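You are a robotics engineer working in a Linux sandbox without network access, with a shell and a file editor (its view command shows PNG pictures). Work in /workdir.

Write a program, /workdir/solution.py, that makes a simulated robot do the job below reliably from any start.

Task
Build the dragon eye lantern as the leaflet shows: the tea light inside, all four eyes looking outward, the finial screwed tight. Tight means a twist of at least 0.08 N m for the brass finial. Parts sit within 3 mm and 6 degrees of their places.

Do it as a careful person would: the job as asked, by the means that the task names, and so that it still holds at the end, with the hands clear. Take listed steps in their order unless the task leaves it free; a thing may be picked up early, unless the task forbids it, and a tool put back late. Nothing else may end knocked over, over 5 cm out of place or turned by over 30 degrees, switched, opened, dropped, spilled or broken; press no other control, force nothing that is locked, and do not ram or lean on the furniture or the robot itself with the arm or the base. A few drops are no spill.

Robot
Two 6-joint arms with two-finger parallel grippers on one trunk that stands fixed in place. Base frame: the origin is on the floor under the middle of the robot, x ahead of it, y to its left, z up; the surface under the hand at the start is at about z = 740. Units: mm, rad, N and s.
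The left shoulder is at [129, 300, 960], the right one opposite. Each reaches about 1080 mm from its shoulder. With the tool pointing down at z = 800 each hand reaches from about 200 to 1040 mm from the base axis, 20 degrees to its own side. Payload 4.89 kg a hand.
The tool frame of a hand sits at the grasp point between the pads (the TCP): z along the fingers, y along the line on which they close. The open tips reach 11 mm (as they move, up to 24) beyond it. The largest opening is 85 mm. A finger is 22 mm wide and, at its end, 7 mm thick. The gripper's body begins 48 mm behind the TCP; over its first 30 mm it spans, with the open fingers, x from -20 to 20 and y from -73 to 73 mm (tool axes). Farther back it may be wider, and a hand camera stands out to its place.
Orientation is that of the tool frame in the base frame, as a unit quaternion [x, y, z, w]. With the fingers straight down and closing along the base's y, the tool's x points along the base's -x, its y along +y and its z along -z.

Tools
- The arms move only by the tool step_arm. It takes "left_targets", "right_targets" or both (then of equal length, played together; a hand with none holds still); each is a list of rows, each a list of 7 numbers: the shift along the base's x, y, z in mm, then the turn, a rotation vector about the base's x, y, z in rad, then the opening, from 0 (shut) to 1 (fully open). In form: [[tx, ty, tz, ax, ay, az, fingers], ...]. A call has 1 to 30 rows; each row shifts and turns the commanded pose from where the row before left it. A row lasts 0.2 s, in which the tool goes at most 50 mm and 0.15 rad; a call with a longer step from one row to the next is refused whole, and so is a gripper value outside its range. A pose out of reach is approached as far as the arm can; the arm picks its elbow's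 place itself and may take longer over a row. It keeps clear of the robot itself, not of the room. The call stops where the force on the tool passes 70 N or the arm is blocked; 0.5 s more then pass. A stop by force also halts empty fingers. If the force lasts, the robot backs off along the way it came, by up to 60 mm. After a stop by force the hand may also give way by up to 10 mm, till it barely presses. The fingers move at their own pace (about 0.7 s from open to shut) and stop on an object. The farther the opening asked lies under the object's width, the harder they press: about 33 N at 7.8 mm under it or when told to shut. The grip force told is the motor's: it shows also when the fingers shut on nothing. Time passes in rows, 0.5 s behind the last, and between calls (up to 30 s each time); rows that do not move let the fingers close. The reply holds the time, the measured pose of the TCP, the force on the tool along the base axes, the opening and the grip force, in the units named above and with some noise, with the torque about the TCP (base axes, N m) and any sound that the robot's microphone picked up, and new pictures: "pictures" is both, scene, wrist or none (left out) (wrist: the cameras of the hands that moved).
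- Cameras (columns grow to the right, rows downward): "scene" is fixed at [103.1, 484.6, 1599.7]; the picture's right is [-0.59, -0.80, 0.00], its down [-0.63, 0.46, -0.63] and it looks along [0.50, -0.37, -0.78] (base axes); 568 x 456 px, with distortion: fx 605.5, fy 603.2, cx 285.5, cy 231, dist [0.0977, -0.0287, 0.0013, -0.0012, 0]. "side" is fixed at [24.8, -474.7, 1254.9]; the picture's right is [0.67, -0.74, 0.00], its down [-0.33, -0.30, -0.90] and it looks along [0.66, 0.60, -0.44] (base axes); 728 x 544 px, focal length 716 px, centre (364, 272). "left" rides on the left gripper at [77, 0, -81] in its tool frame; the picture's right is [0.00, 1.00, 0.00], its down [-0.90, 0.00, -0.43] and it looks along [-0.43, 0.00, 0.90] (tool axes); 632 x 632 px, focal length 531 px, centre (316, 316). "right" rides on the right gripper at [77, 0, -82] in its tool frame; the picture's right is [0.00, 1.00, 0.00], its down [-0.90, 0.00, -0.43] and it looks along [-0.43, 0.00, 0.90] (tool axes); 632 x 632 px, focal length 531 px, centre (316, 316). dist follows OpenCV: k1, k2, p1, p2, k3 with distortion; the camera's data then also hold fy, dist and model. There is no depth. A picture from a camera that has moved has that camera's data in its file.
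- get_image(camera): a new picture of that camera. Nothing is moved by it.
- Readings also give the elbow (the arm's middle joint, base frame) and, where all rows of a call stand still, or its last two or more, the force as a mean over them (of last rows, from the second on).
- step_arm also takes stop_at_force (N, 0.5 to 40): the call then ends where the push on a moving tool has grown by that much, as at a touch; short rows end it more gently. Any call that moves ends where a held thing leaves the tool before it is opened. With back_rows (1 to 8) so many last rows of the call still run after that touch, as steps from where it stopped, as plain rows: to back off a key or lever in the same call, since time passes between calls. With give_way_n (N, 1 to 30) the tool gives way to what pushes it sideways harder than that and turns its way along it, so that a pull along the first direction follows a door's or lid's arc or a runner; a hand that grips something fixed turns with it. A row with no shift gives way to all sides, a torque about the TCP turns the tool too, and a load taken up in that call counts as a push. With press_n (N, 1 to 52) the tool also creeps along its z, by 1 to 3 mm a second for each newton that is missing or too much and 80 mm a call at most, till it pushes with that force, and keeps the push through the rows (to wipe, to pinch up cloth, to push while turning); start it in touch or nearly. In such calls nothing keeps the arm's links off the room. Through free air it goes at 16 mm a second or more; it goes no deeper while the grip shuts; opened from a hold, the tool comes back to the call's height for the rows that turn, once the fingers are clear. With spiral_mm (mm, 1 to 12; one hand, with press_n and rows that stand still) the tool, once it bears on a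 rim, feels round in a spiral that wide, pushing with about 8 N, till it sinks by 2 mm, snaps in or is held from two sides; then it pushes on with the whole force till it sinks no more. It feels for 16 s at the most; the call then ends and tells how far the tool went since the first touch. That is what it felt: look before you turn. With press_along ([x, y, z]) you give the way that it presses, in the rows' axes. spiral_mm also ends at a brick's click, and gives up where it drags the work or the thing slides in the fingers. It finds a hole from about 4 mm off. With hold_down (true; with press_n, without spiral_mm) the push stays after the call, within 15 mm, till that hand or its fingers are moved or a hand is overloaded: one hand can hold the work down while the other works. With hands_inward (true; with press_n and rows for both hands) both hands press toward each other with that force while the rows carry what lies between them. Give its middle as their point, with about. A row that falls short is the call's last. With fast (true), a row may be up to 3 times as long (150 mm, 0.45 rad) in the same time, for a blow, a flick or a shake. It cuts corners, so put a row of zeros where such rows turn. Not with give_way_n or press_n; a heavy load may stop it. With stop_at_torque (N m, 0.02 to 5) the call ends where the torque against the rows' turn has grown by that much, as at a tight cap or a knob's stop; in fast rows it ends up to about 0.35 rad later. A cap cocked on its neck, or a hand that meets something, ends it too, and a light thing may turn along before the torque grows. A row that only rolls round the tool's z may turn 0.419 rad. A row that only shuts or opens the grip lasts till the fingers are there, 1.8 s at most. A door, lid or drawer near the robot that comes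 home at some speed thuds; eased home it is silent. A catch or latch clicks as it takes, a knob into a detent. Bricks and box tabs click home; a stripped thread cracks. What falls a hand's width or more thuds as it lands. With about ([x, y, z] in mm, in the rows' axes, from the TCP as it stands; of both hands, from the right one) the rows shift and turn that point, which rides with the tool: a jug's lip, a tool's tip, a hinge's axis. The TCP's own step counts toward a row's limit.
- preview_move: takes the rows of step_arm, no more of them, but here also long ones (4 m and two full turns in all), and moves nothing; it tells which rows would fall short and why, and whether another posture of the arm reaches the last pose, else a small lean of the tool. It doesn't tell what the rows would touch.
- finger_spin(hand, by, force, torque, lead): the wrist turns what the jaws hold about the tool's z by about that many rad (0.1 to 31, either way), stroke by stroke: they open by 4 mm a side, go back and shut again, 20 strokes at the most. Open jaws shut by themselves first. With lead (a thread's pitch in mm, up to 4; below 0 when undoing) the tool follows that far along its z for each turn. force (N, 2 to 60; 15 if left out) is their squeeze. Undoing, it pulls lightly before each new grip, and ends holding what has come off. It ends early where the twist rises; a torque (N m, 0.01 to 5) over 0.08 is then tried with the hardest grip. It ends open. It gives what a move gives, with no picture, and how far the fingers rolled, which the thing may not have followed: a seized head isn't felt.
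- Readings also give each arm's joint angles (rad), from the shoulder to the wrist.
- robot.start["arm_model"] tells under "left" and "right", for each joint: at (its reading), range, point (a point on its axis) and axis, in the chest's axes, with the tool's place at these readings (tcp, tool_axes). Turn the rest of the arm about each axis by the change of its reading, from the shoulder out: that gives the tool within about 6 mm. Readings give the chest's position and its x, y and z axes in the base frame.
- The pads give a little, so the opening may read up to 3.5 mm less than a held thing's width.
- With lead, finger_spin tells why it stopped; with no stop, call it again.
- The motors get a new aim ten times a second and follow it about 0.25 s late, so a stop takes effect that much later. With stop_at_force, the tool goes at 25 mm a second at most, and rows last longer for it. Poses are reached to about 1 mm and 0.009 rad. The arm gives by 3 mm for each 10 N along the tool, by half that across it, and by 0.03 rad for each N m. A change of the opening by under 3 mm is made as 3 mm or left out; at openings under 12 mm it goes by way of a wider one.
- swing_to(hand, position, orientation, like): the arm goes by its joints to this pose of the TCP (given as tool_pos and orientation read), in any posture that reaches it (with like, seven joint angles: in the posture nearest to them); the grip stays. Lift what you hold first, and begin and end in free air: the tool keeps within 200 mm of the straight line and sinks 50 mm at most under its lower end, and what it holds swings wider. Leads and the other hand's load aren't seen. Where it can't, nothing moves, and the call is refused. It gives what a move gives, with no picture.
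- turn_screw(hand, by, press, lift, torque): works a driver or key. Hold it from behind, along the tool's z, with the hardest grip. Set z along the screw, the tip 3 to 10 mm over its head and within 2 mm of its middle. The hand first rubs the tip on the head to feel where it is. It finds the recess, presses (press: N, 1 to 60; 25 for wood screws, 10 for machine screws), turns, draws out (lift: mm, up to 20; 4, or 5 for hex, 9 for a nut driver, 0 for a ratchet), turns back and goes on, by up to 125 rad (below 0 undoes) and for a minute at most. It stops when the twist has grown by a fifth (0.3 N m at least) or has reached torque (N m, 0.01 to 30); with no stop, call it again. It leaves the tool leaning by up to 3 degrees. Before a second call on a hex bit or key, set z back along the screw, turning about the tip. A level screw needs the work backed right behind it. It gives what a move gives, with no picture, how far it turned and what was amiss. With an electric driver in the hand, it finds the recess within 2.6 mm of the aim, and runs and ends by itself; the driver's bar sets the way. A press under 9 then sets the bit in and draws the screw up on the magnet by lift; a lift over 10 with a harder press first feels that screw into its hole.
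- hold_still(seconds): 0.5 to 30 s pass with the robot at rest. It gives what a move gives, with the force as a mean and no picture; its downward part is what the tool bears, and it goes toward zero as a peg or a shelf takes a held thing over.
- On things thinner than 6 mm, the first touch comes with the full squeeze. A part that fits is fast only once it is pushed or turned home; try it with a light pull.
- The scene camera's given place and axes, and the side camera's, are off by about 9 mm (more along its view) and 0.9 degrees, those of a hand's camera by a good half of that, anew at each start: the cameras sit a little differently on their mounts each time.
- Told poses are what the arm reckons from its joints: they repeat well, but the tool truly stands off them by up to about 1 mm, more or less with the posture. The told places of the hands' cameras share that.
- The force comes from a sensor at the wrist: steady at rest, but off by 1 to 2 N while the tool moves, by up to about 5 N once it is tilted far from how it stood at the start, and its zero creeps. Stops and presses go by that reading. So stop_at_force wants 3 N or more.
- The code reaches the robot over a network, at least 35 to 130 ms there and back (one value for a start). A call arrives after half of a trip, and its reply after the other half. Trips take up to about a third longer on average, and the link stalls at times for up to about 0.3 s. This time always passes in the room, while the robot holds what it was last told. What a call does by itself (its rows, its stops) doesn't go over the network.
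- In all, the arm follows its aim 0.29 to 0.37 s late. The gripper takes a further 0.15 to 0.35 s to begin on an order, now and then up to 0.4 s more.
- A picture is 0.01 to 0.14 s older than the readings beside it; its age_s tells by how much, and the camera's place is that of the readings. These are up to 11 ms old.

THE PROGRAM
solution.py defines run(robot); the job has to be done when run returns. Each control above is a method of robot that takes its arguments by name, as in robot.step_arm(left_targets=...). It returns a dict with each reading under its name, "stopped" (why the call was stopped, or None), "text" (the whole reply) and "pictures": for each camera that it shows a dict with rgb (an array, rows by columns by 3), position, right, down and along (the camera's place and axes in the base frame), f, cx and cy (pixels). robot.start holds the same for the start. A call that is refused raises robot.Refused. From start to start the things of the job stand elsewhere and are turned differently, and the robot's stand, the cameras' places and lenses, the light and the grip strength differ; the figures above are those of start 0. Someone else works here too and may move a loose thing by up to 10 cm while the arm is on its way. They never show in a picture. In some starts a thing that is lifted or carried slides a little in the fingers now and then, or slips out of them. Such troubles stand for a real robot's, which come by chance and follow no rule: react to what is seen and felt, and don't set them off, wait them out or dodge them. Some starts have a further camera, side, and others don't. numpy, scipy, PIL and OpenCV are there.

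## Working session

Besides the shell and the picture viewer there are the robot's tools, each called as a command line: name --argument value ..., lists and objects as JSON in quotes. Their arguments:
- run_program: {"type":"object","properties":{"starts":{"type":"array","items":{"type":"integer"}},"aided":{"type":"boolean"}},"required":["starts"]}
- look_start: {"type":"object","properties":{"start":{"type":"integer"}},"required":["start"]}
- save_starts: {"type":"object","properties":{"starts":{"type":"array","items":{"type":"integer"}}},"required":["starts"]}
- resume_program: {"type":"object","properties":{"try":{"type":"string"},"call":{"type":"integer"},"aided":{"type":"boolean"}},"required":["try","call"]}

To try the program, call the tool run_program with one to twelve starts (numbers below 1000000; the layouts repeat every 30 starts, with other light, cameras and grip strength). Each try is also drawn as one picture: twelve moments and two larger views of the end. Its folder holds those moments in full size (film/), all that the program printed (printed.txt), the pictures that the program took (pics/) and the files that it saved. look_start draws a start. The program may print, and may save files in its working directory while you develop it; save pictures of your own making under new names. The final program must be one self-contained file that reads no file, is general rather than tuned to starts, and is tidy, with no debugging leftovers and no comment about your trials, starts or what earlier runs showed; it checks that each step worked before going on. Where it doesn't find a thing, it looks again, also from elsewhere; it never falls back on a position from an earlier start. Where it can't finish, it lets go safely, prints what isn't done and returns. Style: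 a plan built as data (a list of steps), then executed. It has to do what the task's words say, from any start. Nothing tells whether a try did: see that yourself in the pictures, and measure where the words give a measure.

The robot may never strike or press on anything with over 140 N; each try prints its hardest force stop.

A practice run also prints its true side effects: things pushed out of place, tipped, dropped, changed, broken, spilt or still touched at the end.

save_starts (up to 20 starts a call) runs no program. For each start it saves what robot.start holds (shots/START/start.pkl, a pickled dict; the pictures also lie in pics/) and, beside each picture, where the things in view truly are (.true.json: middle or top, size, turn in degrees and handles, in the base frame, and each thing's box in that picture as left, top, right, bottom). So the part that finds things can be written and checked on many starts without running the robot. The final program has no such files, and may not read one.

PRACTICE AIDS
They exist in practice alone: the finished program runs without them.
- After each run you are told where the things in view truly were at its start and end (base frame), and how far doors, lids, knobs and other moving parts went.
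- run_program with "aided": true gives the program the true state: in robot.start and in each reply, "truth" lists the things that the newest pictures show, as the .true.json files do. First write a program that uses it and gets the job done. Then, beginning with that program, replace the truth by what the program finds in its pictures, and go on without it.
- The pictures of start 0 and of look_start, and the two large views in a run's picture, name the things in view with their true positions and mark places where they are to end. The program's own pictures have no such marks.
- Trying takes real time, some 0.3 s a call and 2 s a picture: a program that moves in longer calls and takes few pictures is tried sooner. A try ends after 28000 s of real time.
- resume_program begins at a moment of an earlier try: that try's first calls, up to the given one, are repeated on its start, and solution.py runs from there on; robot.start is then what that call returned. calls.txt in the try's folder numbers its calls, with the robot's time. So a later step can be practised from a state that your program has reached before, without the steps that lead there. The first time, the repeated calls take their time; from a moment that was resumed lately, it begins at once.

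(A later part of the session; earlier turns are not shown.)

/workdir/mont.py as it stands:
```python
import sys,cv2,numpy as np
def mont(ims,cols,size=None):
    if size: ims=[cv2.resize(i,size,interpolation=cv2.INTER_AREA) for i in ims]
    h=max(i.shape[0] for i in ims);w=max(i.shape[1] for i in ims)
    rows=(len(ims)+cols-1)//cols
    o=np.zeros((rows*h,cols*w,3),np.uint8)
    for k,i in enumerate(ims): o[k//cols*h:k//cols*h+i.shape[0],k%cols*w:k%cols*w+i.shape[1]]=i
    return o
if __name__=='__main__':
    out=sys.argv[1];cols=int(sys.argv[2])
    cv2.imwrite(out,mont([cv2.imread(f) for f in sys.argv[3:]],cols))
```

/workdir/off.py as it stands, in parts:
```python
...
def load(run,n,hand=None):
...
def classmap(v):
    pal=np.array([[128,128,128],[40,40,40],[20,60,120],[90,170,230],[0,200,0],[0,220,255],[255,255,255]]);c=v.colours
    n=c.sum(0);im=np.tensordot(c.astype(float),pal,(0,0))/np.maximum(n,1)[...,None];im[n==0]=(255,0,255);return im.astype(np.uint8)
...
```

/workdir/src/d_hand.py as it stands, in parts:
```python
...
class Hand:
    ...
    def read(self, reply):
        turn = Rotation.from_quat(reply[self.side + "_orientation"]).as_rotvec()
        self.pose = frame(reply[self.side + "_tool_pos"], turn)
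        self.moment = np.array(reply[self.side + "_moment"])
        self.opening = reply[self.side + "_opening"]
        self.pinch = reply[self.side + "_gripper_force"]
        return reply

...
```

run_program --starts '[108,109,110,111,112,126]' --aided true

```text
start 108: the program ran to its end; ended at 1208 s after 538 calls; force stops 0; side effects: none; picture: runs/054_start108/film.png
truly, at the start (base frame, mm): lantern base middle [585.0, 152.0, 754.0], turned 157.0 degrees; electric tea light middle [415.0, 147.0, 761.0], turned 169.0 degrees; grooved post middle [423.0, -41.0, 802.0], turned -66.0 degrees; eye pane middle [393.0, 296.0, 793.0], turned -88.0 degrees; grooved post middle [467.0, -22.0, 802.0], turned -66.0 degrees; eye pane middle [443.0, 298.0, 793.0], turned -88.0 degrees; grooved post middle [511.0, -2.0, 802.0], turned -66.0 degrees; eye pane middle [493.0, 300.0, 793.0], turned -88.0 degrees; grooved post middle [555.0, 17.0, 802.0], turned -66.0 degrees; eye pane middle [543.0, 302.0, 793.0], turned -88.0 degrees; lantern roof middle [402.0, -229.0, 772.0], turned -166.0 degrees; brass finial middle [596.0, 403.0, 755.0], turned -127.0 degrees; post holder middle [489.0, -12.0, 753.0], turned -66.0 degrees; pane holder middle [473.0, 299.0, 753.0], turned -88.0 degrees; leaflet middle [823.0, 128.0, 873.0], turned -77.0 degrees; spacer pillar middle [480.0, -365.0, 776.0], turned -90.0 degrees
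truly, at the end (base frame, mm): lantern base middle [586.0, 152.0, 754.0], turned 156.0 degrees; grooved post middle [607.0, 97.0, 802.0], turned -23.0 degrees; eye pane middle [567.0, 110.0, 809.0], turned -24.0 degrees; grooved post middle [530.0, 130.0, 802.0], turned -114.0 degrees; grooved post middle [641.0, 174.0, 802.0], turned -114.0 degrees; grooved post middle [564.0, 207.0, 802.0], turned -24.0 degrees; eye pane middle [628.0, 134.0, 809.0], turned 66.0 degrees; lantern roof middle [586.0, 152.0, 876.0], turned -114.0 degrees; brass finial middle [586.0, 152.0, 914.0], turned -155.0 degrees; leaflet middle [823.0, 128.0, 873.0], turned -77.0 degrees; thick washer middle [428.0, -494.0, 759.0], turned -90.0 degrees; centring pin middle [480.0, -485.0, 768.0], turned -90.0 degrees; thick washer middle [428.0, -448.0, 759.0], turned -90.0 degrees; spacer pillar middle [480.0, -425.0, 776.0], turned -90.0 degrees; pane holder middle [474.0, 298.0, 753.0], turned -88.0 degrees; nylon bush middle [428.0, -402.0, 761.0], turned -90.0 degrees
(test drop of the tea light)
Trouble: the tea light slipped out of the fingers.
Trouble: the post slipped out of the fingers.
(test drop of the post)
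Trouble: the post slipped out of the fingers.
(test drop of the pane)
Trouble: the pane slipped out of the fingers.
(test drop of the roof)
Trouble: the roof slipped out of the fingers.
(test drop of the finial)
Trouble: the finial slipped out of the fingers.
The lantern is built; the finial took a twist of 0.18 N m.

start 109: the program ran to its end; ended at 1090 s after 524 calls; force stops 0; side effects: none; picture: runs/054_start109/film.png
truly, at the start (base frame, mm): lantern base middle [758.0, 149.0, 754.0], turned 63.0 degrees; electric tea light middle [831.0, -46.0, 761.0], turned 58.0 degrees; grooved post middle [613.0, 21.0, 802.0], turned -105.0 degrees; eye pane middle [565.0, 304.0, 793.0], turned -69.0 degrees; grooved post middle [659.0, 8.0, 802.0], turned -105.0 degrees; eye pane middle [612.0, 322.0, 793.0], turned -69.0 degrees; grooved post middle [705.0, -5.0, 802.0], turned -105.0 degrees; eye pane middle [658.0, 340.0, 793.0], turned -69.0 degrees; grooved post middle [752.0, -18.0, 802.0], turned -105.0 degrees; eye pane middle [705.0, 358.0, 793.0], turned -69.0 degrees; lantern roof middle [639.0, -228.0, 772.0], turned -168.0 degrees; brass finial middle [853.0, 322.0, 755.0], turned 171.0 degrees; post holder middle [682.0, 1.0, 753.0], turned -105.0 degrees; nylon bush middle [628.0, -356.0, 761.0], turned -90.0 degrees; spacer pillar middle [680.0, -365.0, 776.0], turned -90.0 degrees; pane holder middle [640.0, 333.0, 753.0], turned -69.0 degrees
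truly, at the end (base frame, mm): lantern base middle [758.0, 149.0, 754.0], turned 63.0 degrees; grooved post middle [776.0, 93.0, 802.0], turned -117.0 degrees; eye pane middle [736.0, 109.0, 809.0], turned -28.0 degrees; grooved post middle [701.0, 131.0, 802.0], turned -117.0 degrees; grooved post middle [814.0, 167.0, 802.0], turned -118.0 degrees; eye pane middle [798.0, 128.0, 809.0], turned 62.0 degrees; lantern roof middle [758.0, 149.0, 876.0], turned 152.0 degrees; brass finial middle [758.0, 149.0, 914.0], turned -2.0 degrees; post holder middle [682.0, 1.0, 753.0], turned -105.0 degrees; pane holder middle [639.0, 333.0, 753.0], turned -69.0 degrees; leaflet middle [1029.0, 11.0, 873.0], turned -78.0 degrees; thick washer middle [628.0, -494.0, 759.0], turned -90.0 degrees; thick washer middle [628.0, -448.0, 759.0], turned -90.0 degrees; nylon bush middle [628.0, -402.0, 761.0], turned -90.0 degrees
(test drop of the tea light)
Trouble: the tea light slipped out of the fingers.
(test drop of the post)
Trouble: the post slipped out of the fingers.
(test drop of the pane)
Trouble: the pane slipped out of the fingers.
(test drop of the roof)
Trouble: the roof slipped out of the fingers.
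(test drop of the finial)
Trouble: the finial slipped out of the fingers.
The lantern is built; the finial took a twist of 0.17 N m.

start 110: the program ran to its end; ended at 1103 s after 523 calls; force stops 0; side effects: none; picture: runs/054_start110/film.png
truly, at the start (base frame, mm): lantern base middle [718.0, 175.0, 754.0], turned -86.0 degrees; electric tea light middle [569.0, -194.0, 761.0], turned 12.0 degrees; grooved post middle [503.0, 62.0, 802.0], turned -94.0 degrees; eye pane middle [600.0, 341.0, 793.0], turned -96.0 degrees; grooved post middle [551.0, 59.0, 802.0], turned -94.0 degrees; eye pane middle [649.0, 336.0, 793.0], turned -96.0 degrees; grooved post middle [599.0, 55.0, 802.0], turned -94.0 degrees; eye pane middle [699.0, 331.0, 793.0], turned -96.0 degrees; grooved post middle [647.0, 52.0, 802.0], turned -94.0 degrees; eye pane middle [749.0, 326.0, 793.0], turned -96.0 degrees; lantern roof middle [568.0, -50.0, 772.0], turned -5.0 degrees; brass finial middle [609.0, 138.0, 755.0], turned -117.0 degrees; post holder middle [575.0, 57.0, 753.0], turned -94.0 degrees; pane holder middle [680.0, 333.0, 753.0], turned -96.0 degrees
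truly, at the end (base frame, mm): lantern base middle [718.0, 175.0, 754.0], turned -87.0 degrees; grooved post middle [758.0, 220.0, 802.0], turned -87.0 degrees; grooved post middle [674.0, 215.0, 802.0], turned -88.0 degrees; eye pane middle [721.0, 130.0, 809.0], turned 3.0 degrees; grooved post middle [763.0, 136.0, 802.0], turned -87.0 degrees; grooved post middle [679.0, 131.0, 802.0], turned -86.0 degrees; eye pane middle [673.0, 173.0, 809.0], turned -86.0 degrees; lantern roof middle [718.0, 175.0, 877.0], turned 3.0 degrees; brass finial middle [718.0, 175.0, 914.0], turned -163.0 degrees; leaflet middle [942.0, 204.0, 873.0], turned -102.0 degrees; pane holder middle [679.0, 333.0, 753.0], turned -96.0 degrees; post holder middle [575.0, 57.0, 753.0], turned -94.0 degrees; thick washer middle [578.0, -494.0, 759.0], turned -90.0 degrees; thick washer middle [578.0, -448.0, 759.0], turned -90.0 degrees; nylon bush middle [578.0, -402.0, 761.0], turned -90.0 degrees; nylon bush middle [578.0, -356.0, 761.0], turned -90.0 degrees
(test drop of the pane)
Trouble: the pane slipped out of the fingers.
(test drop of the roof)
Trouble: the roof slipped out of the fingers.
(test drop of the finial)
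Trouble: the finial slipped out of the fingers.
The lantern is built; the finial took a twist of 0.21 N m.

start 111: the program ran to its end; ended at 966 s after 498 calls; force stops 0; side effects: none; picture: runs/054_start111/film.png
truly, at the start (base frame, mm): lantern base middle [543.0, 145.0, 754.0], turned 179.0 degrees; electric tea light middle [419.0, 136.0, 761.0], turned -47.0 degrees; grooved post middle [425.0, 43.0, 802.0], turned -90.0 degrees; eye pane middle [501.0, 296.0, 793.0], turned -68.0 degrees; grooved post middle [473.0, 43.0, 802.0], turned -90.0 degrees; eye pane middle [547.0, 315.0, 793.0], turned -68.0 degrees; grooved post middle [521.0, 43.0, 802.0], turned -90.0 degrees; eye pane middle [593.0, 334.0, 793.0], turned -68.0 degrees; grooved post middle [569.0, 43.0, 802.0], turned -90.0 degrees; eye pane middle [639.0, 353.0, 793.0], turned -68.0 degrees; lantern roof middle [482.0, -69.0, 772.0], turned 19.0 degrees; brass finial middle [400.0, 479.0, 755.0], turned 136.0 degrees; post holder middle [497.0, 43.0, 753.0], turned -90.0 degrees; leaflet middle [885.0, 52.0, 873.0], turned -81.0 degrees; pane holder middle [575.0, 327.0, 753.0], turned -68.0 degrees; spacer pillar middle [530.0, -315.0, 776.0], turned -90.0 degrees
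truly, at the end (base frame, mm): lantern base middle [543.0, 145.0, 754.0], turned 179.0 degrees; grooved post middle [586.0, 186.0, 802.0], turned -92.0 degrees; eye pane middle [543.0, 99.0, 809.0], turned -1.0 degrees; grooved post middle [502.0, 188.0, 802.0], turned -91.0 degrees; eye pane middle [545.0, 191.0, 809.0], turned 179.0 degrees; grooved post middle [500.0, 104.0, 802.0], turned -91.0 degrees; eye pane middle [497.0, 145.0, 809.0], turned -91.0 degrees; grooved post middle [584.0, 102.0, 802.0], turned -91.0 degrees; lantern roof middle [543.0, 144.0, 877.0], turned 89.0 degrees; brass finial middle [543.0, 144.0, 914.0], turned 98.0 degrees; post holder middle [497.0, 43.0, 753.0], turned -90.0 degrees; pane holder middle [575.0, 327.0, 753.0], turned -68.0 degrees; thick washer middle [478.0, -444.0, 759.0], turned -90.0 degrees; thick washer middle [478.0, -398.0, 759.0], turned -90.0 degrees; centring pin middle [530.0, -435.0, 768.0], turned -90.0 degrees; nylon bush middle [478.0, -352.0, 761.0], turned -90.0 degrees
(test drop of the post)
Trouble: the post slipped out of the fingers.
(test drop of the roof)
Trouble: the roof slipped out of the fingers.
(test drop of the finial)
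Trouble: the finial slipped out of the fingers.
The lantern is built; the finial took a twist of 0.18 N m.

start 112: the program ran to its end; ended at 1258 s after 451 calls; force stops 0; side effects: none; picture: runs/054_start112/film.png
truly, at the start (base frame, mm): lantern base middle [561.0, 130.0, 754.0], turned -106.0 degrees; electric tea light middle [514.0, -23.0, 761.0], turned 128.0 degrees; grooved post middle [593.0, -17.0, 802.0], turned -82.0 degrees; eye pane middle [558.0, 313.0, 793.0], turned -79.0 degrees; grooved post middle [640.0, -11.0, 802.0], turned -82.0 degrees; eye pane middle [607.0, 322.0, 793.0], turned -79.0 degrees; grooved post middle [688.0, -5.0, 802.0], turned -82.0 degrees; eye pane middle [656.0, 332.0, 793.0], turned -79.0 degrees; grooved post middle [735.0, 2.0, 802.0], turned -82.0 degrees; eye pane middle [705.0, 342.0, 793.0], turned -79.0 degrees; lantern roof middle [638.0, -182.0, 772.0], turned 96.0 degrees; brass finial middle [774.0, 171.0, 755.0], turned -61.0 degrees; post holder middle [664.0, -8.0, 753.0], turned -82.0 degrees; pane holder middle [637.0, 328.0, 753.0], turned -79.0 degrees; spacer pillar middle [580.0, -365.0, 776.0], turned -90.0 degrees; nylon bush middle [528.0, -356.0, 761.0], turned -90.0 degrees
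truly, at the end (base frame, mm): lantern base middle [561.0, 130.0, 754.0], turned -106.0 degrees; electric tea light middle [562.0, 130.0, 773.0], turned 120.0 degrees; grooved post middle [613.0, 159.0, 802.0], turned -106.0 degrees; eye pane middle [548.0, 86.0, 809.0], turned -16.0 degrees; grooved post middle [532.0, 182.0, 802.0], turned 74.0 degrees; eye pane middle [574.0, 174.0, 809.0], turned 164.0 degrees; grooved post middle [590.0, 78.0, 802.0], turned -105.0 degrees; eye pane middle [517.0, 143.0, 809.0], turned -106.0 degrees; grooved post middle [509.0, 101.0, 802.0], turned -106.0 degrees; eye pane middle [669.0, 334.0, 764.0], turned -78.0 degrees; lantern roof middle [638.0, -182.0, 772.0], turned 96.0 degrees; brass finial middle [774.0, 171.0, 755.0], turned -61.0 degrees; thick washer middle [528.0, -494.0, 759.0], turned -90.0 degrees; thick washer middle [528.0, -448.0, 759.0], turned -90.0 degrees; nylon bush middle [528.0, -402.0, 761.0], turned -90.0 degrees; centring pin middle [580.0, -485.0, 768.0], turned -90.0 degrees
(test drop of the tea light)
Trouble: the tea light slipped out of the fingers.
(test drop of the post)
Trouble: the post slipped out of the fingers.
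(test drop of the pane)
Trouble: the pane slipped out of the fingers.
Trouble: the pane is nowhere to be seen.
Trouble: the pane is nowhere to be seen.
Trouble: the pane is nowhere to be seen.
Trouble: the pane is nowhere to be seen.
Trouble: the pane is nowhere to be seen.
Trouble: the pane is nowhere to be seen.
Trouble: the pane is nowhere to be seen.
Not done: pane, roof, finial

start 126: the program ran to its end; ended at 1167 s after 544 calls; force stops 0; side effects: none; picture: runs/054_start126/film.png
truly, at the start (base frame, mm): lantern base middle [554.0, 111.0, 754.0], turned 159.0 degrees; electric tea light middle [482.0, -194.0, 761.0], turned -114.0 degrees; grooved post middle [511.0, -45.0, 802.0], turned -85.0 degrees; eye pane middle [500.0, 279.0, 793.0], turned -67.0 degrees; grooved post middle [559.0, -41.0, 802.0], turned -85.0 degrees; eye pane middle [546.0, 299.0, 793.0], turned -67.0 degrees; grooved post middle [607.0, -36.0, 802.0], turned -85.0 degrees; eye pane middle [591.0, 319.0, 793.0], turned -67.0 degrees; grooved post middle [655.0, -32.0, 802.0], turned -85.0 degrees; eye pane middle [637.0, 339.0, 793.0], turned -67.0 degrees; lantern roof middle [621.0, -169.0, 772.0], turned 176.0 degrees; brass finial middle [498.0, 436.0, 755.0], turned 103.0 degrees; post holder middle [583.0, -38.0, 753.0], turned -85.0 degrees; leaflet middle [826.0, 90.0, 873.0], turned -95.0 degrees; spacer pillar middle [580.0, -365.0, 776.0], turned -90.0 degrees; pane holder middle [574.0, 311.0, 753.0], turned -67.0 degrees
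truly, at the end (base frame, mm): lantern base middle [554.0, 111.0, 754.0], turned 159.0 degrees; grooved post middle [578.0, 57.0, 802.0], turned -111.0 degrees; eye pane middle [538.0, 68.0, 809.0], turned -20.0 degrees; grooved post middle [500.0, 87.0, 802.0], turned -111.0 degrees; grooved post middle [608.0, 136.0, 802.0], turned -111.0 degrees; eye pane middle [597.0, 94.0, 809.0], turned 70.0 degrees; grooved post middle [529.0, 166.0, 802.0], turned -111.0 degrees; lantern roof middle [554.0, 111.0, 877.0], turned 159.0 degrees; brass finial middle [554.0, 111.0, 914.0], turned -142.0 degrees; post holder middle [583.0, -38.0, 753.0], turned -85.0 degrees; leaflet middle [826.0, 90.0, 873.0], turned -95.0 degrees; pane holder middle [573.0, 311.0, 753.0], turned -66.0 degrees; thick washer middle [528.0, -494.0, 759.0], turned -90.0 degrees; thick washer middle [528.0, -448.0, 759.0], turned -90.0 degrees; nylon bush middle [528.0, -402.0, 761.0], turned -90.0 degrees; centring pin middle [580.0, -485.0, 768.0], turned -90.0 degrees
Trouble: the pane slipped out of the fingers.
Trouble: the pane is not where it should be.
(test drop of the pane)
Trouble: the pane slipped out of the fingers.
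Trouble: the roof is not where it should be.
(test drop of the roof)
Trouble: the roof slipped out of the fingers.
(test drop of the finial)
Trouble: the finial slipped out of the fingers.
The lantern is built; the finial took a twist of 0.20 N m.
```

```bash
cd /workdir && cp solution_046.py solution.py; for R in runs/054_*; do echo $R prevT $(grep -c "preview True" $R/log.txt) prevF $(grep -c "preview False" $R/log.txt) reach $(grep -c "out of reach" $R/log.txt); grep JUDGE $R/log.txt; done
```

```text
runs/054_start108 prevT 14 prevF 0 reach 0
JUDGE light 0.5/-0/0, post 0.5/1/180, post 0.9/0/0, post 0.8/0/0, post 0.8/0/0, pane 1.9/0/0, pane 1.6/1/0, pane 1.9/0/0, pane 1.6/0/0, roof 0.5/0/0, inial 1.0/0/0 cpu=255
runs/054_start109 prevT 2 prevF 0 reach 0
JUDGE light 0.5/0/0, post 0.6/0/0, post 0.6/0/0, post 0.6/-1/0, post 0.6/-1/0, pane 2.0/-1/0, pane 1.1/-1/0, pane 1.1/-1/0, pane 2.5/-1/0, roof 0.5/-1/0, inial 1.0/-0/0 cpu=152
runs/054_start110 prevT 6 prevF 0 reach 0
JUDGE light 1.1/0/0, post 0.9/0/0, post 0.3/-1/0, post 1.1/0/0, post 0.8/1/0, pane 1.9/0/0, pane 1.1/0/0, pane 2.0/1/0, pane 0.9/1/0, roof 0.5/0/0, inial 1.0/-0/0 cpu=216
runs/054_start111 prevT 7 prevF 0 reach 0
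JUDGE light 1.1/-0/0, post 0.4/-1/0, post 0.4/0/0, post 0.4/0/0, post 0.4/0/0, pane 1.9/0/0, pane 2.2/0/0, pane 1.9/0/0, pane 2.2/0/0, roof 1.1/-0/0, inial 1.4/0/0 cpu=126
runs/054_start112 prevT 7 prevF 0 reach 0
JUDGE light 1.1/-0/0, post 0.2/0/0, post 0.2/0/0, post 0.2/1/0, post 0.2/0/0, pane 1.7/0/0, pane 1.7/0/0, pane 1.7/0/0, pane 193.1/118/90, roof 337.9/22/0, inial 268.4/0/0 cpu=694
runs/054_start126 prevT 7 prevF 0 reach 0
JUDGE light 0.5/-0/0, post 0.3/-0/0, post 0.3/0/0, post 0.9/-0/0, post 1.1/0/0, pane 1.7/1/0, pane 2.1/0/0, pane 2.1/1/0, pane 2.1/0/0, roof 0.5/0/0, inial 1.0/0/0 cpu=280
```

```bash
cd /workdir && R=runs/054_start112; n=$(grep -n "DROP pane" $R/log.txt | cut -d: -f1); sed -n "$n,$((n+42))p" $R/log.txt | cut -c1-190; cat off.py
```

```text
DROP pane at 0.02 [708.9  338.82 867.81] rot [  2.48  -2.12 -78.95]
  grip 14 call 310 t=629.4 p=[704.4 337.6 955.1] F=[ 0.   0.  -0.1] M=[-0.02 -0.01 -0.01] w=14.0 gf=0.2 stop=None ['heard: thud']
  grip 0.0 call 312 t=632.1 p=[704.4 337.6 955.1] F=[ 0.3  0.2 -0.3] M=[-0.03  0.03 -0.02] w=0.0 gf=27.2 stop=None []
TROUBLE the pane slipped out of the fingers n176 e0.70 t0.77 c0.84
  grip 12 call 314 t=634.9 p=[704.4 337.6 955.1] F=[ 0.1 -0.1 -0.2] M=[ 0.    0.01 -0.01] w=11.9 gf=0.0 stop=None []
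FIND pane
  look 72 call 317 t=639.3 at [629.99 338.58 994.49] rot [ 0.16 -0.03  0.01]
  look 73 call 319 t=642.7 at [ 716.11  306.98 1030.47] rot [ 15.37  22.25 -67.42]
  look 74 call 321 t=647.6 at [676.46 269.09 993.83] rot [ 0.1  -0.01 68.78]
    seated pane False None
    candidates pane ['0.00 [567. 184. 740.] 0', '0.00 [601. 311. 740.] 0', '0.00 [607. 301. 740.] 0', '0.00 [606. 301. 740.] 0']
    candidates pane ['0.00 [567. 188. 751.] 0', '0.00 [580. 360. 746.] 90', '0.00 [567. 352. 746.] 90', '0.00 [562. 350. 754.] 90']
    candidates pane ['0.00 [559. 184. 768.] 0', '0.00 [560. 188. 768.] 0', '0.00 [568. 192. 776.] 0', '0.00 [552. 313. 767.] 90']
    candidates pane ['0.00 [555. 185. 810.] 0', '0.00 [559. 192. 821.] 0', '0.00 [560. 192. 810.] 0', '0.00 [558. 188. 818.] 0']
    candidates pane ['0.00 [551. 185. 860.] 0', '0.00 [559. 185. 852.] 0', '0.00 [559. 192. 852.] 0', '0.00 [560. 192. 852.] 0']
    spot pane False n254 e0.34 t0.31 c0.42 BAD [708.9  338.82 867.81] rot [  2.48  -2.12 -78.95]
  look 75 call 323 t=681.0 at [ 449.07  400.29 1080.07] rot [ 0.25 -0.02  0.22]
  look 76 call 325 t=683.5 at [ 680.    400.67 1080.4 ] rot [-0.04 -0.04 -0.16]
  look 77 call 327 t=686.3 at [ 679.7   130.62 1080.6 ] rot [-0.02 -0.04 -0.14]
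  look 78 call 329 t=689.1 at [ 639.53 -110.13 1080.05] rot [-0.11  0.22 -0.15]
  look 79 call 331 t=691.5 at [ 450.17 -129.8  1080.27] rot [-0.15 -0.09 -0.17]
  look 80 call 333 t=694.2 at [ 449.77  130.2  1079.75] rot [ 0.11 -0.3   0.09]
    candidates pane ['0.00 [ 334. -385.  746.] 90', '0.00 [ 323. -386.  746.] 90', '0.00 [ 313. -390.  746.] 90', '0.00 [ 305. -397.  746.] 90']
TROUBLE the pane is nowhere to be seen n254 e0.34 t0.31 c0.42 BAD
FIND pane
  look 81 call 336 t=728.2 at [630.15 337.87 994.56] rot [0.08 0.06 0.09]
  look 82 call 338 t=731.6 at [ 716.59  307.11 1030.33] rot [ 15.03  22.14 -67.41]
  look 83 call 340 t=736.6 at [677.05 269.13 994.62] rot [-0.1  -0.14 68.7 ]
    seated pane False None
    candidates pane ['0.00 [567. 184. 740.] 0', '0.00 [601. 315. 740.] 0', '0.00 [607. 301. 740.] 0', '0.00 [606. 301. 740.] 0']
    candidates pane ['0.01 [679. 294. 741.] 61', '0.00 [567. 184. 740.] 0', '0.00 [580. 360. 746.] 90', '0.00 [567. 352. 746.] 90']
    candidates pane ['0.06 [653. 358. 762.] 29', '0.00 [559. 188. 772.] 0', '0.00 [560. 188. 768.] 0', '0.00 [568. 189. 768.] 0']
    candidates pane ['0.00 [559. 185. 818.] 0', '0.00 [559. 192. 818.] 0', '0.00 [560. 192. 810.] 0', '0.00 [558. 188. 814.] 0']
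    candidates pane ['0.00 [551. 185. 860.] 0', '0.00 [559. 189. 860.] 0', '0.00 [559. 192. 852.] 0', '0.00 [560. 192. 852.] 0']
    spot pane False n256 e0.36 t0.37 c0.43 BAD [708.9  338.82 867.81] rot [  2.48  -2.12 -78.95]
  look 84 call 342 t=769.9 at [ 449.99  400.52 1080.71] rot [0.31 0.11 0.03]
  look 85 call 344 t=772.5 at [ 679.8   400.   1080.52] rot [0.   0.24 0.12]
  look 86 call 346 t=775.3 at [ 679.91  129.8  1080.7 ] rot [-0.02 -0.12  0.15]
  look 87 call 348 t=778.0 at [ 639.42 -110.05 1081.11] rot [-0.04 -0.12 -0.32]
  look 88 call 350 t=780.4 at [ 450.12 -129.91 1081.12] rot [-0.08 -0.13  0.2 ]
  look 89 call 352 t=783.2 at [ 449.63  129.61 1080.63] rot [-0.29 -0.06  0.14]
    candidates pane ['0.00 [ 334. -385.  746.] 90', '0.00 [ 323. -386.  746.] 90', '0.00 [ 313. -390.  746.] 90', '0.00 [ 305. -397.  746.] 90']
TROUBLE the pane is nowhere to be seen n256 e0.36 t0.37 c0.43 BAD
# dev-only: load the sources and saved views offline
import pickle,glob,sys,time
for f in sorted(glob.glob('/workdir/src/[a-z]_*.py')): exec(open(f).read())
from mont import mont
np.set_printoptions(precision=2,suppress=True,linewidth=200)
def pp(T): return f'{T[:3,3]} rot {np.degrees(turn_of(T))}'
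class FakeHand: pass
def load(run,n,hand=None):
    f=glob.glob(f'/workdir/runs/{run:03d}_*/v_{n:03d}_*')[0] if isinstance(run,int) else glob.glob(f'{run}/v_{n:03d}_*')[0]
    d=pickle.load(open(f,'rb'))
    if 'png' in d: d['rgb']=cv2.imdecode(d['png'],1)
    h=hand
    if h is None: h=FakeHand();h.mount=d['mount'];h.mount_error=d['err']
    if not hasattr(h,'grey'):
        if 'grey' in d: h.grey=d['grey']
        else:
            h.opening=85;h.grey=View(h,pickle.load(open('/workdir/shots/%s/start.pkl'%f.split('start')[1].split('/')[0],'rb'))['pictures']['left']).table_grey()
    h.opening=d['w'];v=View(h,d);v.d=d;v.name=f.split('/')[-1];return v
def overlay(v,items,k=2,crop=None,others=()):
    im=cv2.resize((255*(v.image[...,::-1]/255)**.7).astype(np.uint8),None,fx=k,fy=k,interpolation=cv2.INTER_CUBIC)
    for sh,T in items:
        pts,px,n=v.edge_samples(sh,T,others)
        if not len(pts): continue
        off,c=v.find_edges(px,n,1.5)
        for a,o,cc in zip(px,off,c): cv2.circle(im,tuple(np.round(((a+.5)*k-.5)*8).astype(int)),8,(0,255,0) if abs(o)<.8 and cc>6 else (0,0,255),-1,cv2.LINE_AA,3)
    cv2.putText(im,v.name,(5,15),0,0.5,(0,0,255),1)
    return im if crop is None else im[crop[1]*k:crop[3]*k,crop[0]*k:crop[2]*k]
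NAMES={'lantern base':BASE,'electric tea light':LIGHT,'grooved post':POST,'eye pane':PANE,'lantern roof':ROOF,'brass finial':FINIAL,'post holder':POST_HOLDER,'pane holder':PANE_HOLDER,'leaflet':LEAFLET}
def true_pose(t):
    p=frame([*t['centre'][:2],t['foot_top_z'][0]],[0,0,np.radians(t['yaw'])])
    return p@shift(y=-93) if t['name']=='leaflet' else p
def survey(run,calibrated=True):
    h=FakeHand();v=load(run,11);h.mount=v.hand.mount;h.mount_error=v.hand.mount_error if calibrated else np.eye(4)
    vs=[load(run,n,h) for n in range(12)];T={}
    for v in vs:
        for t in v.d['truth']:
            if t['name'] in NAMES: T[t['name'],round(t['centre'][0]/5)]=Thing(NAMES[t['name']],true_pose(t))
    return vs,list(T.values())
RUNS=sorted(glob.glob('/workdir/runs/009_*')+glob.glob('/workdir/runs/010_*'))
def classmap(v):
    pal=np.array([[128,128,128],[40,40,40],[20,60,120],[90,170,230],[0,200,0],[0,220,255],[255,255,255]]);c=v.colours
    n=c.sum(0);im=np.tensordot(c.astype(float),pal,(0,0))/np.maximum(n,1)[...,None];im[n==0]=(255,0,255);return im.astype(np.uint8)
KINDS={k.name:k for k in list(globals().values()) if isinstance(k,Kind)}
def things_of(v):
    S=v.d['state'];th=[Thing(KINDS[n],p,None,seat) for n,p,_,seat,_ in S['things']]
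    for t,(n,p,host,seat,lost) in zip(th,S['things']): t.host=None if host is None else th[host];t.lost=lost
    if S['load'] is not None: th[S['load']].pose=v.tool@S['held']
    return th
def show(run,ns,out='v/a.png',cols=2,k=1,crop=None):
    ims=[]
    for n in ns:
        v=load(run,n);th=[t for t in things_of(v) if not t.lost]
        im=cv2.resize((255*(v.image[...,::-1]/255)**.7).astype(np.uint8),None,fx=k,fy=k,interpolation=cv2.INTER_CUBIC)
        for t in th:
            pts,px,nr=v.edge_samples(t.shape,t.pose,[o for o in th if o is not t])
            if not len(pts): continue
            off,c=v.find_edges(px,nr,1.5)
            for a,o,cc in zip(px,off,c): cv2.circle(im,tuple(np.round(((a+.5)*k-.5)*8).astype(int)),5,(0,255,0) if abs(o)<.8 and cc>6 else (0,0,255),-1,cv2.LINE_AA,3)
        if crop is not None: im=im[crop[1]*k:crop[3]*k,crop[0]*k:crop[2]*k].copy()
        cv2.putText(im,v.name,(5,15),0,0.5,(0,0,255),1);ims.append(im)
    cv2.imwrite(out,mont(ims,cols))
def builder_of(v):
    S=v.d['state'];b=Builder.__new__(Builder);b.bench=Bench();b.bench.things=th=things_of(v);b.bench.clutter=S['clutter'].copy();b.bench.wall=S.get('wall',665)
    h=b.hand=Hand.__new__(Hand);h.side,h.sign,h.shoulder='left',1,np.array([60.,420,960]);h.mount,h.mount_error,h.grey,h.aim,h.grip=S['mount'],S['err'],S['grey'],S['aim'],S['grip']
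    for t in th:
        for step in PLAN+RETURNS:
            for s in step.seats:
                if t.seat is not None and t.kind is step.part and np.allclose(s,t.seat): t.seat=s
    b.load=None if S['load'] is None else th[S['load']];b.held,b.width=S['held'],S['width'];b.base=[t for t in th if t.kind is BASE][0]
    return b
```

```bash
cd /workdir && cat src/c_vision.py
```

```text
# ---------------------------------------------------------------- pictures

# Each colour is one or more boxes of brightness (log), saturation and hue, with the table top taken for mid grey.
COLOURS = [
    (BARE, (-0.5, 0.45), (0, 0.06), (-4, 4)),
    (BARE, (-0.8, -0.1), (0, 0.17), (-4, 4)),
    (DARK, (-9, -0.55), (0, 0.6), (-4, 4)),
    (DARK, (-9, -1.2), (0, 0.9), (0.3, 1.6)),
    (BROWN, (-9, -0.3), (0.25, 1.0), (0.52, 1.4)),
    (BROWN, (-9, -0.2), (0.12, 0.3), (0.85, 1.5)),
    (BROWN, (-9, -1.4), (0, 0.7), (-4, 4)),
    (WOOD, (-1.1, 0.4), (0.24, 0.9), (0.3, 0.9)),
    (GREEN, (-9, 0.1), (0.25, 9), (-1.6, 0.12)),
    (GOLD, (-1.7, 0.5), (0.6, 1.3), (0.12, 0.5)),
    (WHITE, (0.2, 9), (0.025, 0.25), (0, 2)),
    (WHITE, (-0.55, 0.2), (0.05, 0.28), (0.2, 1.2)),
]


def camera_pose(picture):
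    pose = np.eye(4)
    pose[:3, :3] = Rotation.from_matrix(np.stack([picture[k] for k in ("right", "down", "along")], 1)).as_matrix()
    pose[:3, 3] = picture["position"]
    return pose


class View:
    """A picture of a hand's camera, with the place it was taken from."""

    def __init__(self, hand, picture):
        self.hand = hand
        self.image = np.asarray(picture["rgb"], np.float32)
        self.size = np.array(self.image.shape[1::-1])
        self.focal = picture["f"]
        self.centre = np.array([picture["cx"], picture["cy"]]) - 0.5
        self.told = camera_pose(picture)
        self.tool = self.told @ inverse(hand.mount)
        self.fingers = hand_shape(round(hand.opening), fingers_only=True)

    @property
    def pose(self):
        return self.told @ self.hand.mount_error

    def project(self, points, pose=None):
        local = apply(inverse(self.pose if pose is None else pose), points)
        return local[..., :2] / np.maximum(local[..., 2:], 1.0) * self.focal + self.centre

    def nearest(self, pixels):
        """The columns and the rows of the nearest whole pixels."""
        return pixels.round().astype(int).clip(0, self.size - 1).T

    def shows(self, points, things):
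        """Which points lie in the picture, hidden neither by the fingers nor by the things."""
        pixels, eye = self.project(points), self.pose[:3, 3]
        seen = ((pixels > 4) & (pixels < self.size - 5)).all(1)
        for shape, pose, margin in [(self.fingers, self.tool, 1.0)] + things:
            local = inverse(pose)
            seen[seen] = ~shape.hides(apply(local, points[seen]), apply(local, eye), margin)
        return seen

    def table_grey(self):
        """The commonest tint where the table top should be."""
        points = grid(range(360, 800, 8), range(-600, 620, 8), (TABLE,))
        pixels = self.project(points[self.shows(points, [])]).astype(int)
        rgb = cv2.blur(self.image, (3, 3))[pixels[:, 1], pixels[:, 0]]
        rgb = rgb[(np.ptp(rgb, axis=1) < 0.3 * rgb.mean(1)) & (rgb.mean(1) > 50)]
        for _ in range(3):
            miss = np.linalg.norm(unit(rgb) - np.median(unit(rgb), 0), axis=1)
            rgb = rgb[miss <= np.percentile(miss, 70)]
        return rgb.mean(0)

    def colours(self):
        """For each colour, the pixels that have it."""
        rgb = cv2.GaussianBlur(self.image, (0, 0), 0.8) / self.hand.grey
        level = rgb.mean(2) + 0.08
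        red, yellow = (rgb[..., 0] - rgb[..., 1]) / level, (rgb[..., 1] - rgb[..., 2]) / level
        traits = np.dstack([np.log(level), np.hypot(red, yellow), np.arctan2(red, yellow)]).astype(np.float32)
        maps = np.zeros((WHITE + 1, *level.shape), bool)
        for colour, *box in COLOURS:
            maps[colour] |= cv2.inRange(traits, *np.transpose(box)) > 0
        return maps

    def open_pixels(self, things):
        """The pixels that show neither the fingers nor one of the things."""
        mask = np.zeros(self.image.shape[:2], np.uint8)
        for shape, pose in [(self.fingers, self.tool)] + [(t.shape, t.pose) for t in things]:
            for _, points in shape.solids:
                pixels = self.project(apply(pose, points)).clip(-3e4, 3e4).round().astype(np.int32)
                cv2.fillConvexPoly(mask, cv2.convexHull(pixels), 1)
        return cv2.dilate(mask, np.ones((7, 7), np.uint8)) == 0

    def votes(self, shape, others):
        """How each pixel speaks for (1) or against (-1) a swatch of each colour, on the shape or beside it."""
        votes = 2 * self.colours.astype(np.int8) - 1
        votes[BARE] = np.where(self.colours[shape.palette].any(0), -1, 0)
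        return np.pad(votes * self.open_pixels(others), ((0, 0), (1, 1), (1, 1)))

    def poll(self, votes, shape, pose, offsets, count=240):
        """How well the colours fit the shape at each offset from a pose: 1 at best, 0 where it is out of sight."""
        points, colours, weights = shape.swatches(apply(inverse(pose), self.pose[:3, 3]), count)
        pixels = np.clip(self.project(apply(pose, points) + offsets[:, None]) + 1.5, 0, self.size + 1).astype(int)
        return votes[colours, pixels[..., 1], pixels[..., 0]] @ weights

    def colour_matches(self, shape, pose, others):
        """For each visible swatch on the shape, whether the picture has its colour."""
        points, colours, _ = shape.swatches(apply(inverse(pose), self.pose[:3, 3]), 240)
        points = apply(pose, points)
        seen = (colours != BARE) & self.shows(points, [(t.shape, t.pose, 0.4) for t in others])
        x, y = self.nearest(self.project(points[seen]))
        return self.colours[colours[seen], y, x]

    def flanks_agree(self, shape, pose, points, normals):
        """For points on a shape's edges, whether its colours show on just those sides where the shape is."""
        pixels = np.concatenate([self.project(apply(pose, points)) + side * normals for side in (2.5, -2.5)])
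        camera = inverse(pose) @ self.pose
        far = apply(camera, 2000 * np.c_[(pixels - self.centre) / self.focal, np.ones(len(pixels))])
        x, y = self.nearest(pixels)
        agree = self.colours[:, y, x][shape.palette].any(0) == (shape.cast(camera[:3, 3], far).min(1) < 1)
        return agree.reshape(2, -1).all(0)

    def foot_offset(self, pose, others):
        """How far along its x the foot of a pane that is seen edge-on lies from this pose, by where the green ends."""
        x, y, _ = apply(inverse(pose), self.pose[:3, 3])
        corner, offsets = np.array([np.sign(x) * 37.3, 0, 3]), np.sign(x) * np.arange(-22, 22, 0.25)
        if abs(y) > 25 or not self.shows(apply(pose, [corner]), [(t.shape, t.pose, 0.4) for t in others]):
            return 0.0
        column, row = self.nearest(self.project(apply(pose, corner + offsets[:, None] * X)))
        return offsets[np.argmax(np.cumsum(2 * self.colours[GREEN, row, column] - 1))]

    def eye_votes(self, pose):
        """By how many its golden points outnumber the others, of the ring round the eye of a pane at this pose."""
        points = apply(pose, np.r_[eye_ring(26, 15, 4.5), eye_ring(26, 15, 5.5)])
        plate = Shape(PANE.shape.solids[:1])
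        x, y = self.nearest(self.project(points[self.shows(points, [(plate, pose, 0.3)])]))
        return 2 * self.colours[GOLD, y, x].sum() - len(x)

    def edge_samples(self, shape, pose, others):
        """Points along the visible edges (in the shape's frame), their pixels and the edges' normals there."""
        edges = shape.edges_from(apply(inverse(pose), self.pose[:3, 3]))
        ends = self.project(apply(pose, edges))
        counts = np.minimum(np.linalg.norm(ends[:, 1] - ends[:, 0], axis=1) / 4 + 0.6, 120).astype(int)
        which = np.repeat(np.arange(len(edges)), counts)
        share = (np.arange(len(which)) - np.repeat(np.cumsum(counts) - counts, counts) + 0.5) / counts[which]
        points = edges[which, 0] + share[:, None] * (edges[which, 1] - edges[which, 0])
        seen = self.shows(apply(pose, points), [(shape, pose, -0.12)] + [(t.shape, t.pose, 0.4) for t in others])
        along = unit(ends[which, 1] - ends[which, 0])[seen]
        return points[seen], self.project(apply(pose, points[seen])), along @ [[0, 1], [-1, 0]]

    def find_edges(self, pixels, normals, reach):
        """The offset of the likeliest edge along each normal, and its contrast."""
        across = np.arange(-reach - 1.5, reach + 1.6, 0.5)
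        along = np.linspace(-2.4, 2.4, 5)[:, None] * (normals @ [[0, 1], [-1, 0]])[:, None, None]
        probes = (pixels[:, None] + across[:, None] * normals[:, None])[:, :, None] + along
        probes = probes.reshape(len(pixels), -1, 2).astype(np.float32)
        profile = cv2.remap(self.image, probes, None, cv2.INTER_LINEAR, borderMode=cv2.BORDER_REPLICATE)
        profile = profile.reshape(len(pixels), len(across), 5, 3).mean(2)
        step = np.linalg.norm(profile[:, 3:] - profile[:, :-3], axis=2)
        at = ((across[3:] + across[:-3]) / 2)[1:-1]
        before, middle, after = step[:, :-2], step[:, 1:-1], step[:, 2:]
        merit = np.where((middle >= before) & (middle > after), np.sqrt(middle) * np.exp(-(at / reach) ** 2), 0)
        best = np.arange(len(pixels)), merit.argmax(1)
        bend = np.minimum(before[best] - 2 * middle[best] + after[best], -1e-6)
        offset = at[best[1]] + 0.5 * np.clip(0.5 * (before[best] - after[best]) / bend, -0.5, 0.5)
        return offset, np.where(merit[best] > 0, middle[best], 0)


def search(views, shape, rests, places, others, tumbled=False):
    """Scores and poses, best first, at which the views' colours suit a shape in one of these rests near a place.

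    A tumbled thing may also lean or lie on something.
    """
    votes = [view.votes(shape, others) for view in views]

    def settle(pose, offsets, count):
        score = np.zeros(len(offsets))
        for view, vote in zip(views, votes):
            local = apply(inverse(view.pose), apply(pose, shape.middle))
            if np.abs(local[:2]).max() < local[2] * view.size[0] / 2 / view.focal + shape.radius + offsets.max():
                score += view.poll(vote, shape, pose, offsets, count)
        return score.max(), shift(*offsets[score.argmax()]) @ pose

    def best(found, count):
        return sorted(found, key=lambda scored: -scored[0])[:count]

    steps, few = np.linspace(-46, 46, 15), (0, -1, 1, -2, 2)
    found = best([settle(shift(*place) @ rest, grid(steps, steps, (0,)), 80) for place in places for rest in rests], 10)
    near = grid(few, few, few if tumbled else (0,)) * (2 + shape.radius / 30)
    turns = np.array([0 * Z, Z, -Z] + [X, -X, Y, -Y] * tumbled) * 0.12
    for size in (1, 1, 0.5, 0.5, 0.25, 0.12):
        found = [best([settle(turned_at(pose, shape.middle, frame(turn=size * turn)), size * near, 240)
                       for turn in turns], 1)[0] for _, pose in found]
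    return best(found, 10)


@dataclass
class Fit:
    """A fitted pose, with the shares of its visible edges and colours that the pictures bear out.

    In telling, each bit of edge counts by how much it pins the pose down; in flanks, only if the colours beside it
    are right as well.
    """
    pose: np.ndarray
    samples: int = 0
    edges: float = 0.0
    telling: float = 0.0
    flanks: float = 0.0
    colours: float = 0.0

    @property
    def seen(self):
        return self.samples >= 25

    @property
    def good(self):
        return self.seen and self.edges > 0.42 and self.colours > 0.2 and self.edges + 0.7 * self.colours > 0.83

    @property
    def support(self):
        return min(self.edges, self.telling)

    @property
    def merit(self):
        return self.seen * (self.edges + self.telling + 2 * self.flanks + self.colours) / 2

    def or_better(self, other):
        return other if other.merit > self.merit + 0.06 else self


LEVEL = (3, 3, 0.4, 0, 0, 0.04)
SEATED = (1.2, 1.2, 0.8, 0.03, 0.03, 0.02)
LOOSE = (3, 3, 2, 0.05, 0.05, 0.05)
NEAR, WIDE, FAR = (3, 2, 2, 1.5), (9, 6, 4, 3, 2, 1.5), (24, 20, 16, 12, 8, 6, 4, 3, 2, 1.5, 1.5)


def fit_edges(views, shape, pose, slack, others=(), reaches=WIDE, pivot=None, first=0.0, calibrate=False):
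    """Moves a shape till its edges lie on those in the pictures, which are sought within a shrinking reach (pixels).

    slack holds how far it may be off (three shifts, three turns) in the axes of the pose pivot, and first is the
    first guess in units of it. With calibrate, the place of the camera on its hand is corrected as well.
    """
    pivot = pose if pivot is None else pivot
    hand, start_error = views[0].hand, views[0].hand.mount_error
    slack = np.r_[slack, [4, 4, 8, 0.01, 0.01, 0.01] if calibrate else np.zeros(6)]
    free = np.flatnonzero(slack)
    within = inverse(pivot) @ pose

    def unpack(state):
        change = np.zeros(12)
        change[free] = state * slack[free]
        return pivot @ frame(change[:3], change[3:6]) @ within, start_error @ frame(change[6:9], change[9:])

    def misses(state, found):
        placed, error = unpack(state)
        return np.concatenate([
            (view.project(apply(placed, points), view.told @ error if calibrate else None) * normals).sum(1) - line
            for view, points, normals, line, _ in found])

    state = np.zeros(len(free)) + first
    for reach in reaches:
        found = []
        for view in views:
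            points, pixels, normals = view.edge_samples(shape, unpack(state)[0], others)
            if len(points):
                offset, contrast = view.find_edges(pixels, normals, reach)
                found.append((view, points, normals, (pixels * normals).sum(1) + offset, contrast))
        if not found:
            hand.mount_error = start_error
            return Fit(pose)
        contrast = np.concatenate([f[4] for f in found])
        miss = misses(state, found)
        slope = np.stack([(misses(state + 1e-3 * d, found) - miss) * 1e3 for d in np.eye(len(free))], 1)
        change = np.zeros(len(free))
        for _ in range(8):
            weight = np.minimum(contrast / 25, 1) / (1 + ((miss + slope @ change) / (0.3 * reach)) ** 2) ** 2 / 4
            change = -np.linalg.solve(slope.T @ (slope * weight[:, None]) + np.eye(len(free)),
                                      slope.T @ (weight * miss) + state)
        state = state + change
        hand.mount_error = unpack(state)[1]
    pose = unpack(state)[0]
    borne_out = (np.abs(misses(state, found)) < 0.8) * np.clip(contrast / 12, 0, 1)
    flanks = np.concatenate([view.flanks_agree(shape, pose, points, normals) for view, points, normals, _, _ in found])
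    leverage = (slope @ inverse(slope.T @ slope + np.eye(len(free))) * slope).sum(1)
    colours = np.concatenate([view.colour_matches(shape, pose, others) for view in views])
    telling, flanked = np.average([borne_out, borne_out * flanks * np.minimum(contrast / 35, 1)], 1, leverage)
    return Fit(pose, len(contrast), borne_out.mean(), telling, flanked, colours.sum() / max(len(colours), 1))


def best_fit(views, shape, starts, slack, others, pivot=None, wide=WIDE, enough=0.75):
    """Fits from one guess after another till the pictures are borne out well; a later fit has to be clearly better."""
    axes = np.eye(np.count_nonzero(slack))
    guesses = [(pose, reaches, 0.0) for pose in starts for reaches in (NEAR, wide)]
    guesses += [(starts[0], WIDE[2:], size * axis) for size in (0.7, -0.7, 1.5, -1.5) for axis in axes]
    best = Fit(starts[0])
    for pose, reaches, first in guesses:
        best = best.or_better(fit_edges(views, shape, pose, slack, others, reaches, pivot, first))
        if best.support > enough or not best.seen:
            break
    return best


def fit_camera(views, shape, guess):
    """Learns how the camera sits on its hand from views all round a standing shape, and fits that shape.

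    Each view by itself shows the shape shifted by the camera's offset, which gives a first guess at both.
    """
    def apparent(view):
        starts = [pose for _, pose in search([view], shape, [guess], [0 * Z], [])[:2]]
        return best_fit([view], shape, starts, (6, 6, 8, 0.01, 0.01, 0.08), [], wide=FAR).pose

    hand = views[0].hand
    hand.mount_error = np.eye(4)
    steps = np.array([step_between(guess, apparent(view)) for view in views])
    rows = np.concatenate([np.c_[X, Y, -view.pose[:3, :3]] for view in views])
    x, y, *offset = np.linalg.lstsq(rows, steps[:, :3].ravel(), rcond=None)[0]
    hand.mount_error = shift(*offset)
    pose = shift(x, y) @ guess @ spin(np.median(steps[:, 5]))
    pose = fit_edges(views, shape, pose, (8, 8, 0.4, 0, 0, 0.08), reaches=FAR[2:], calibrate=True).pose
    return fit_edges(views, shape, pose, LEVEL)
```

```bash
cd /workdir && export OMP_NUM_THREADS=1 && python - <<'E'
exec(open('off.py').read())
R='runs/054_start112'
ims=[]
for n in (72,73,74):
    v=load(R,n);ims.append((255*(v.image[...,::-1]/255)**.7).astype(np.uint8)[120:520,120:520])
for n in (72,73,74):
    v=load(R,n);ims.append(classmap(v)[120:520,120:520])
cv2.imwrite('v/a.png',mont(ims,3))
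print([t for t in load(R,72).d['truth'] if t['name']=='eye pane' and t['tilt']>5], load(R,72).hand.grey)
E
```

```text
[{'name': 'eye pane', 'centre': [669.0, 334.0, 764.0], 'size': [75.0, 11.0, 83.0], 'yaw': -78.0, 'tilt': 90, 'foot_top_z': [759.0, 770.0]}] [138.37 142.42 137.58]
```

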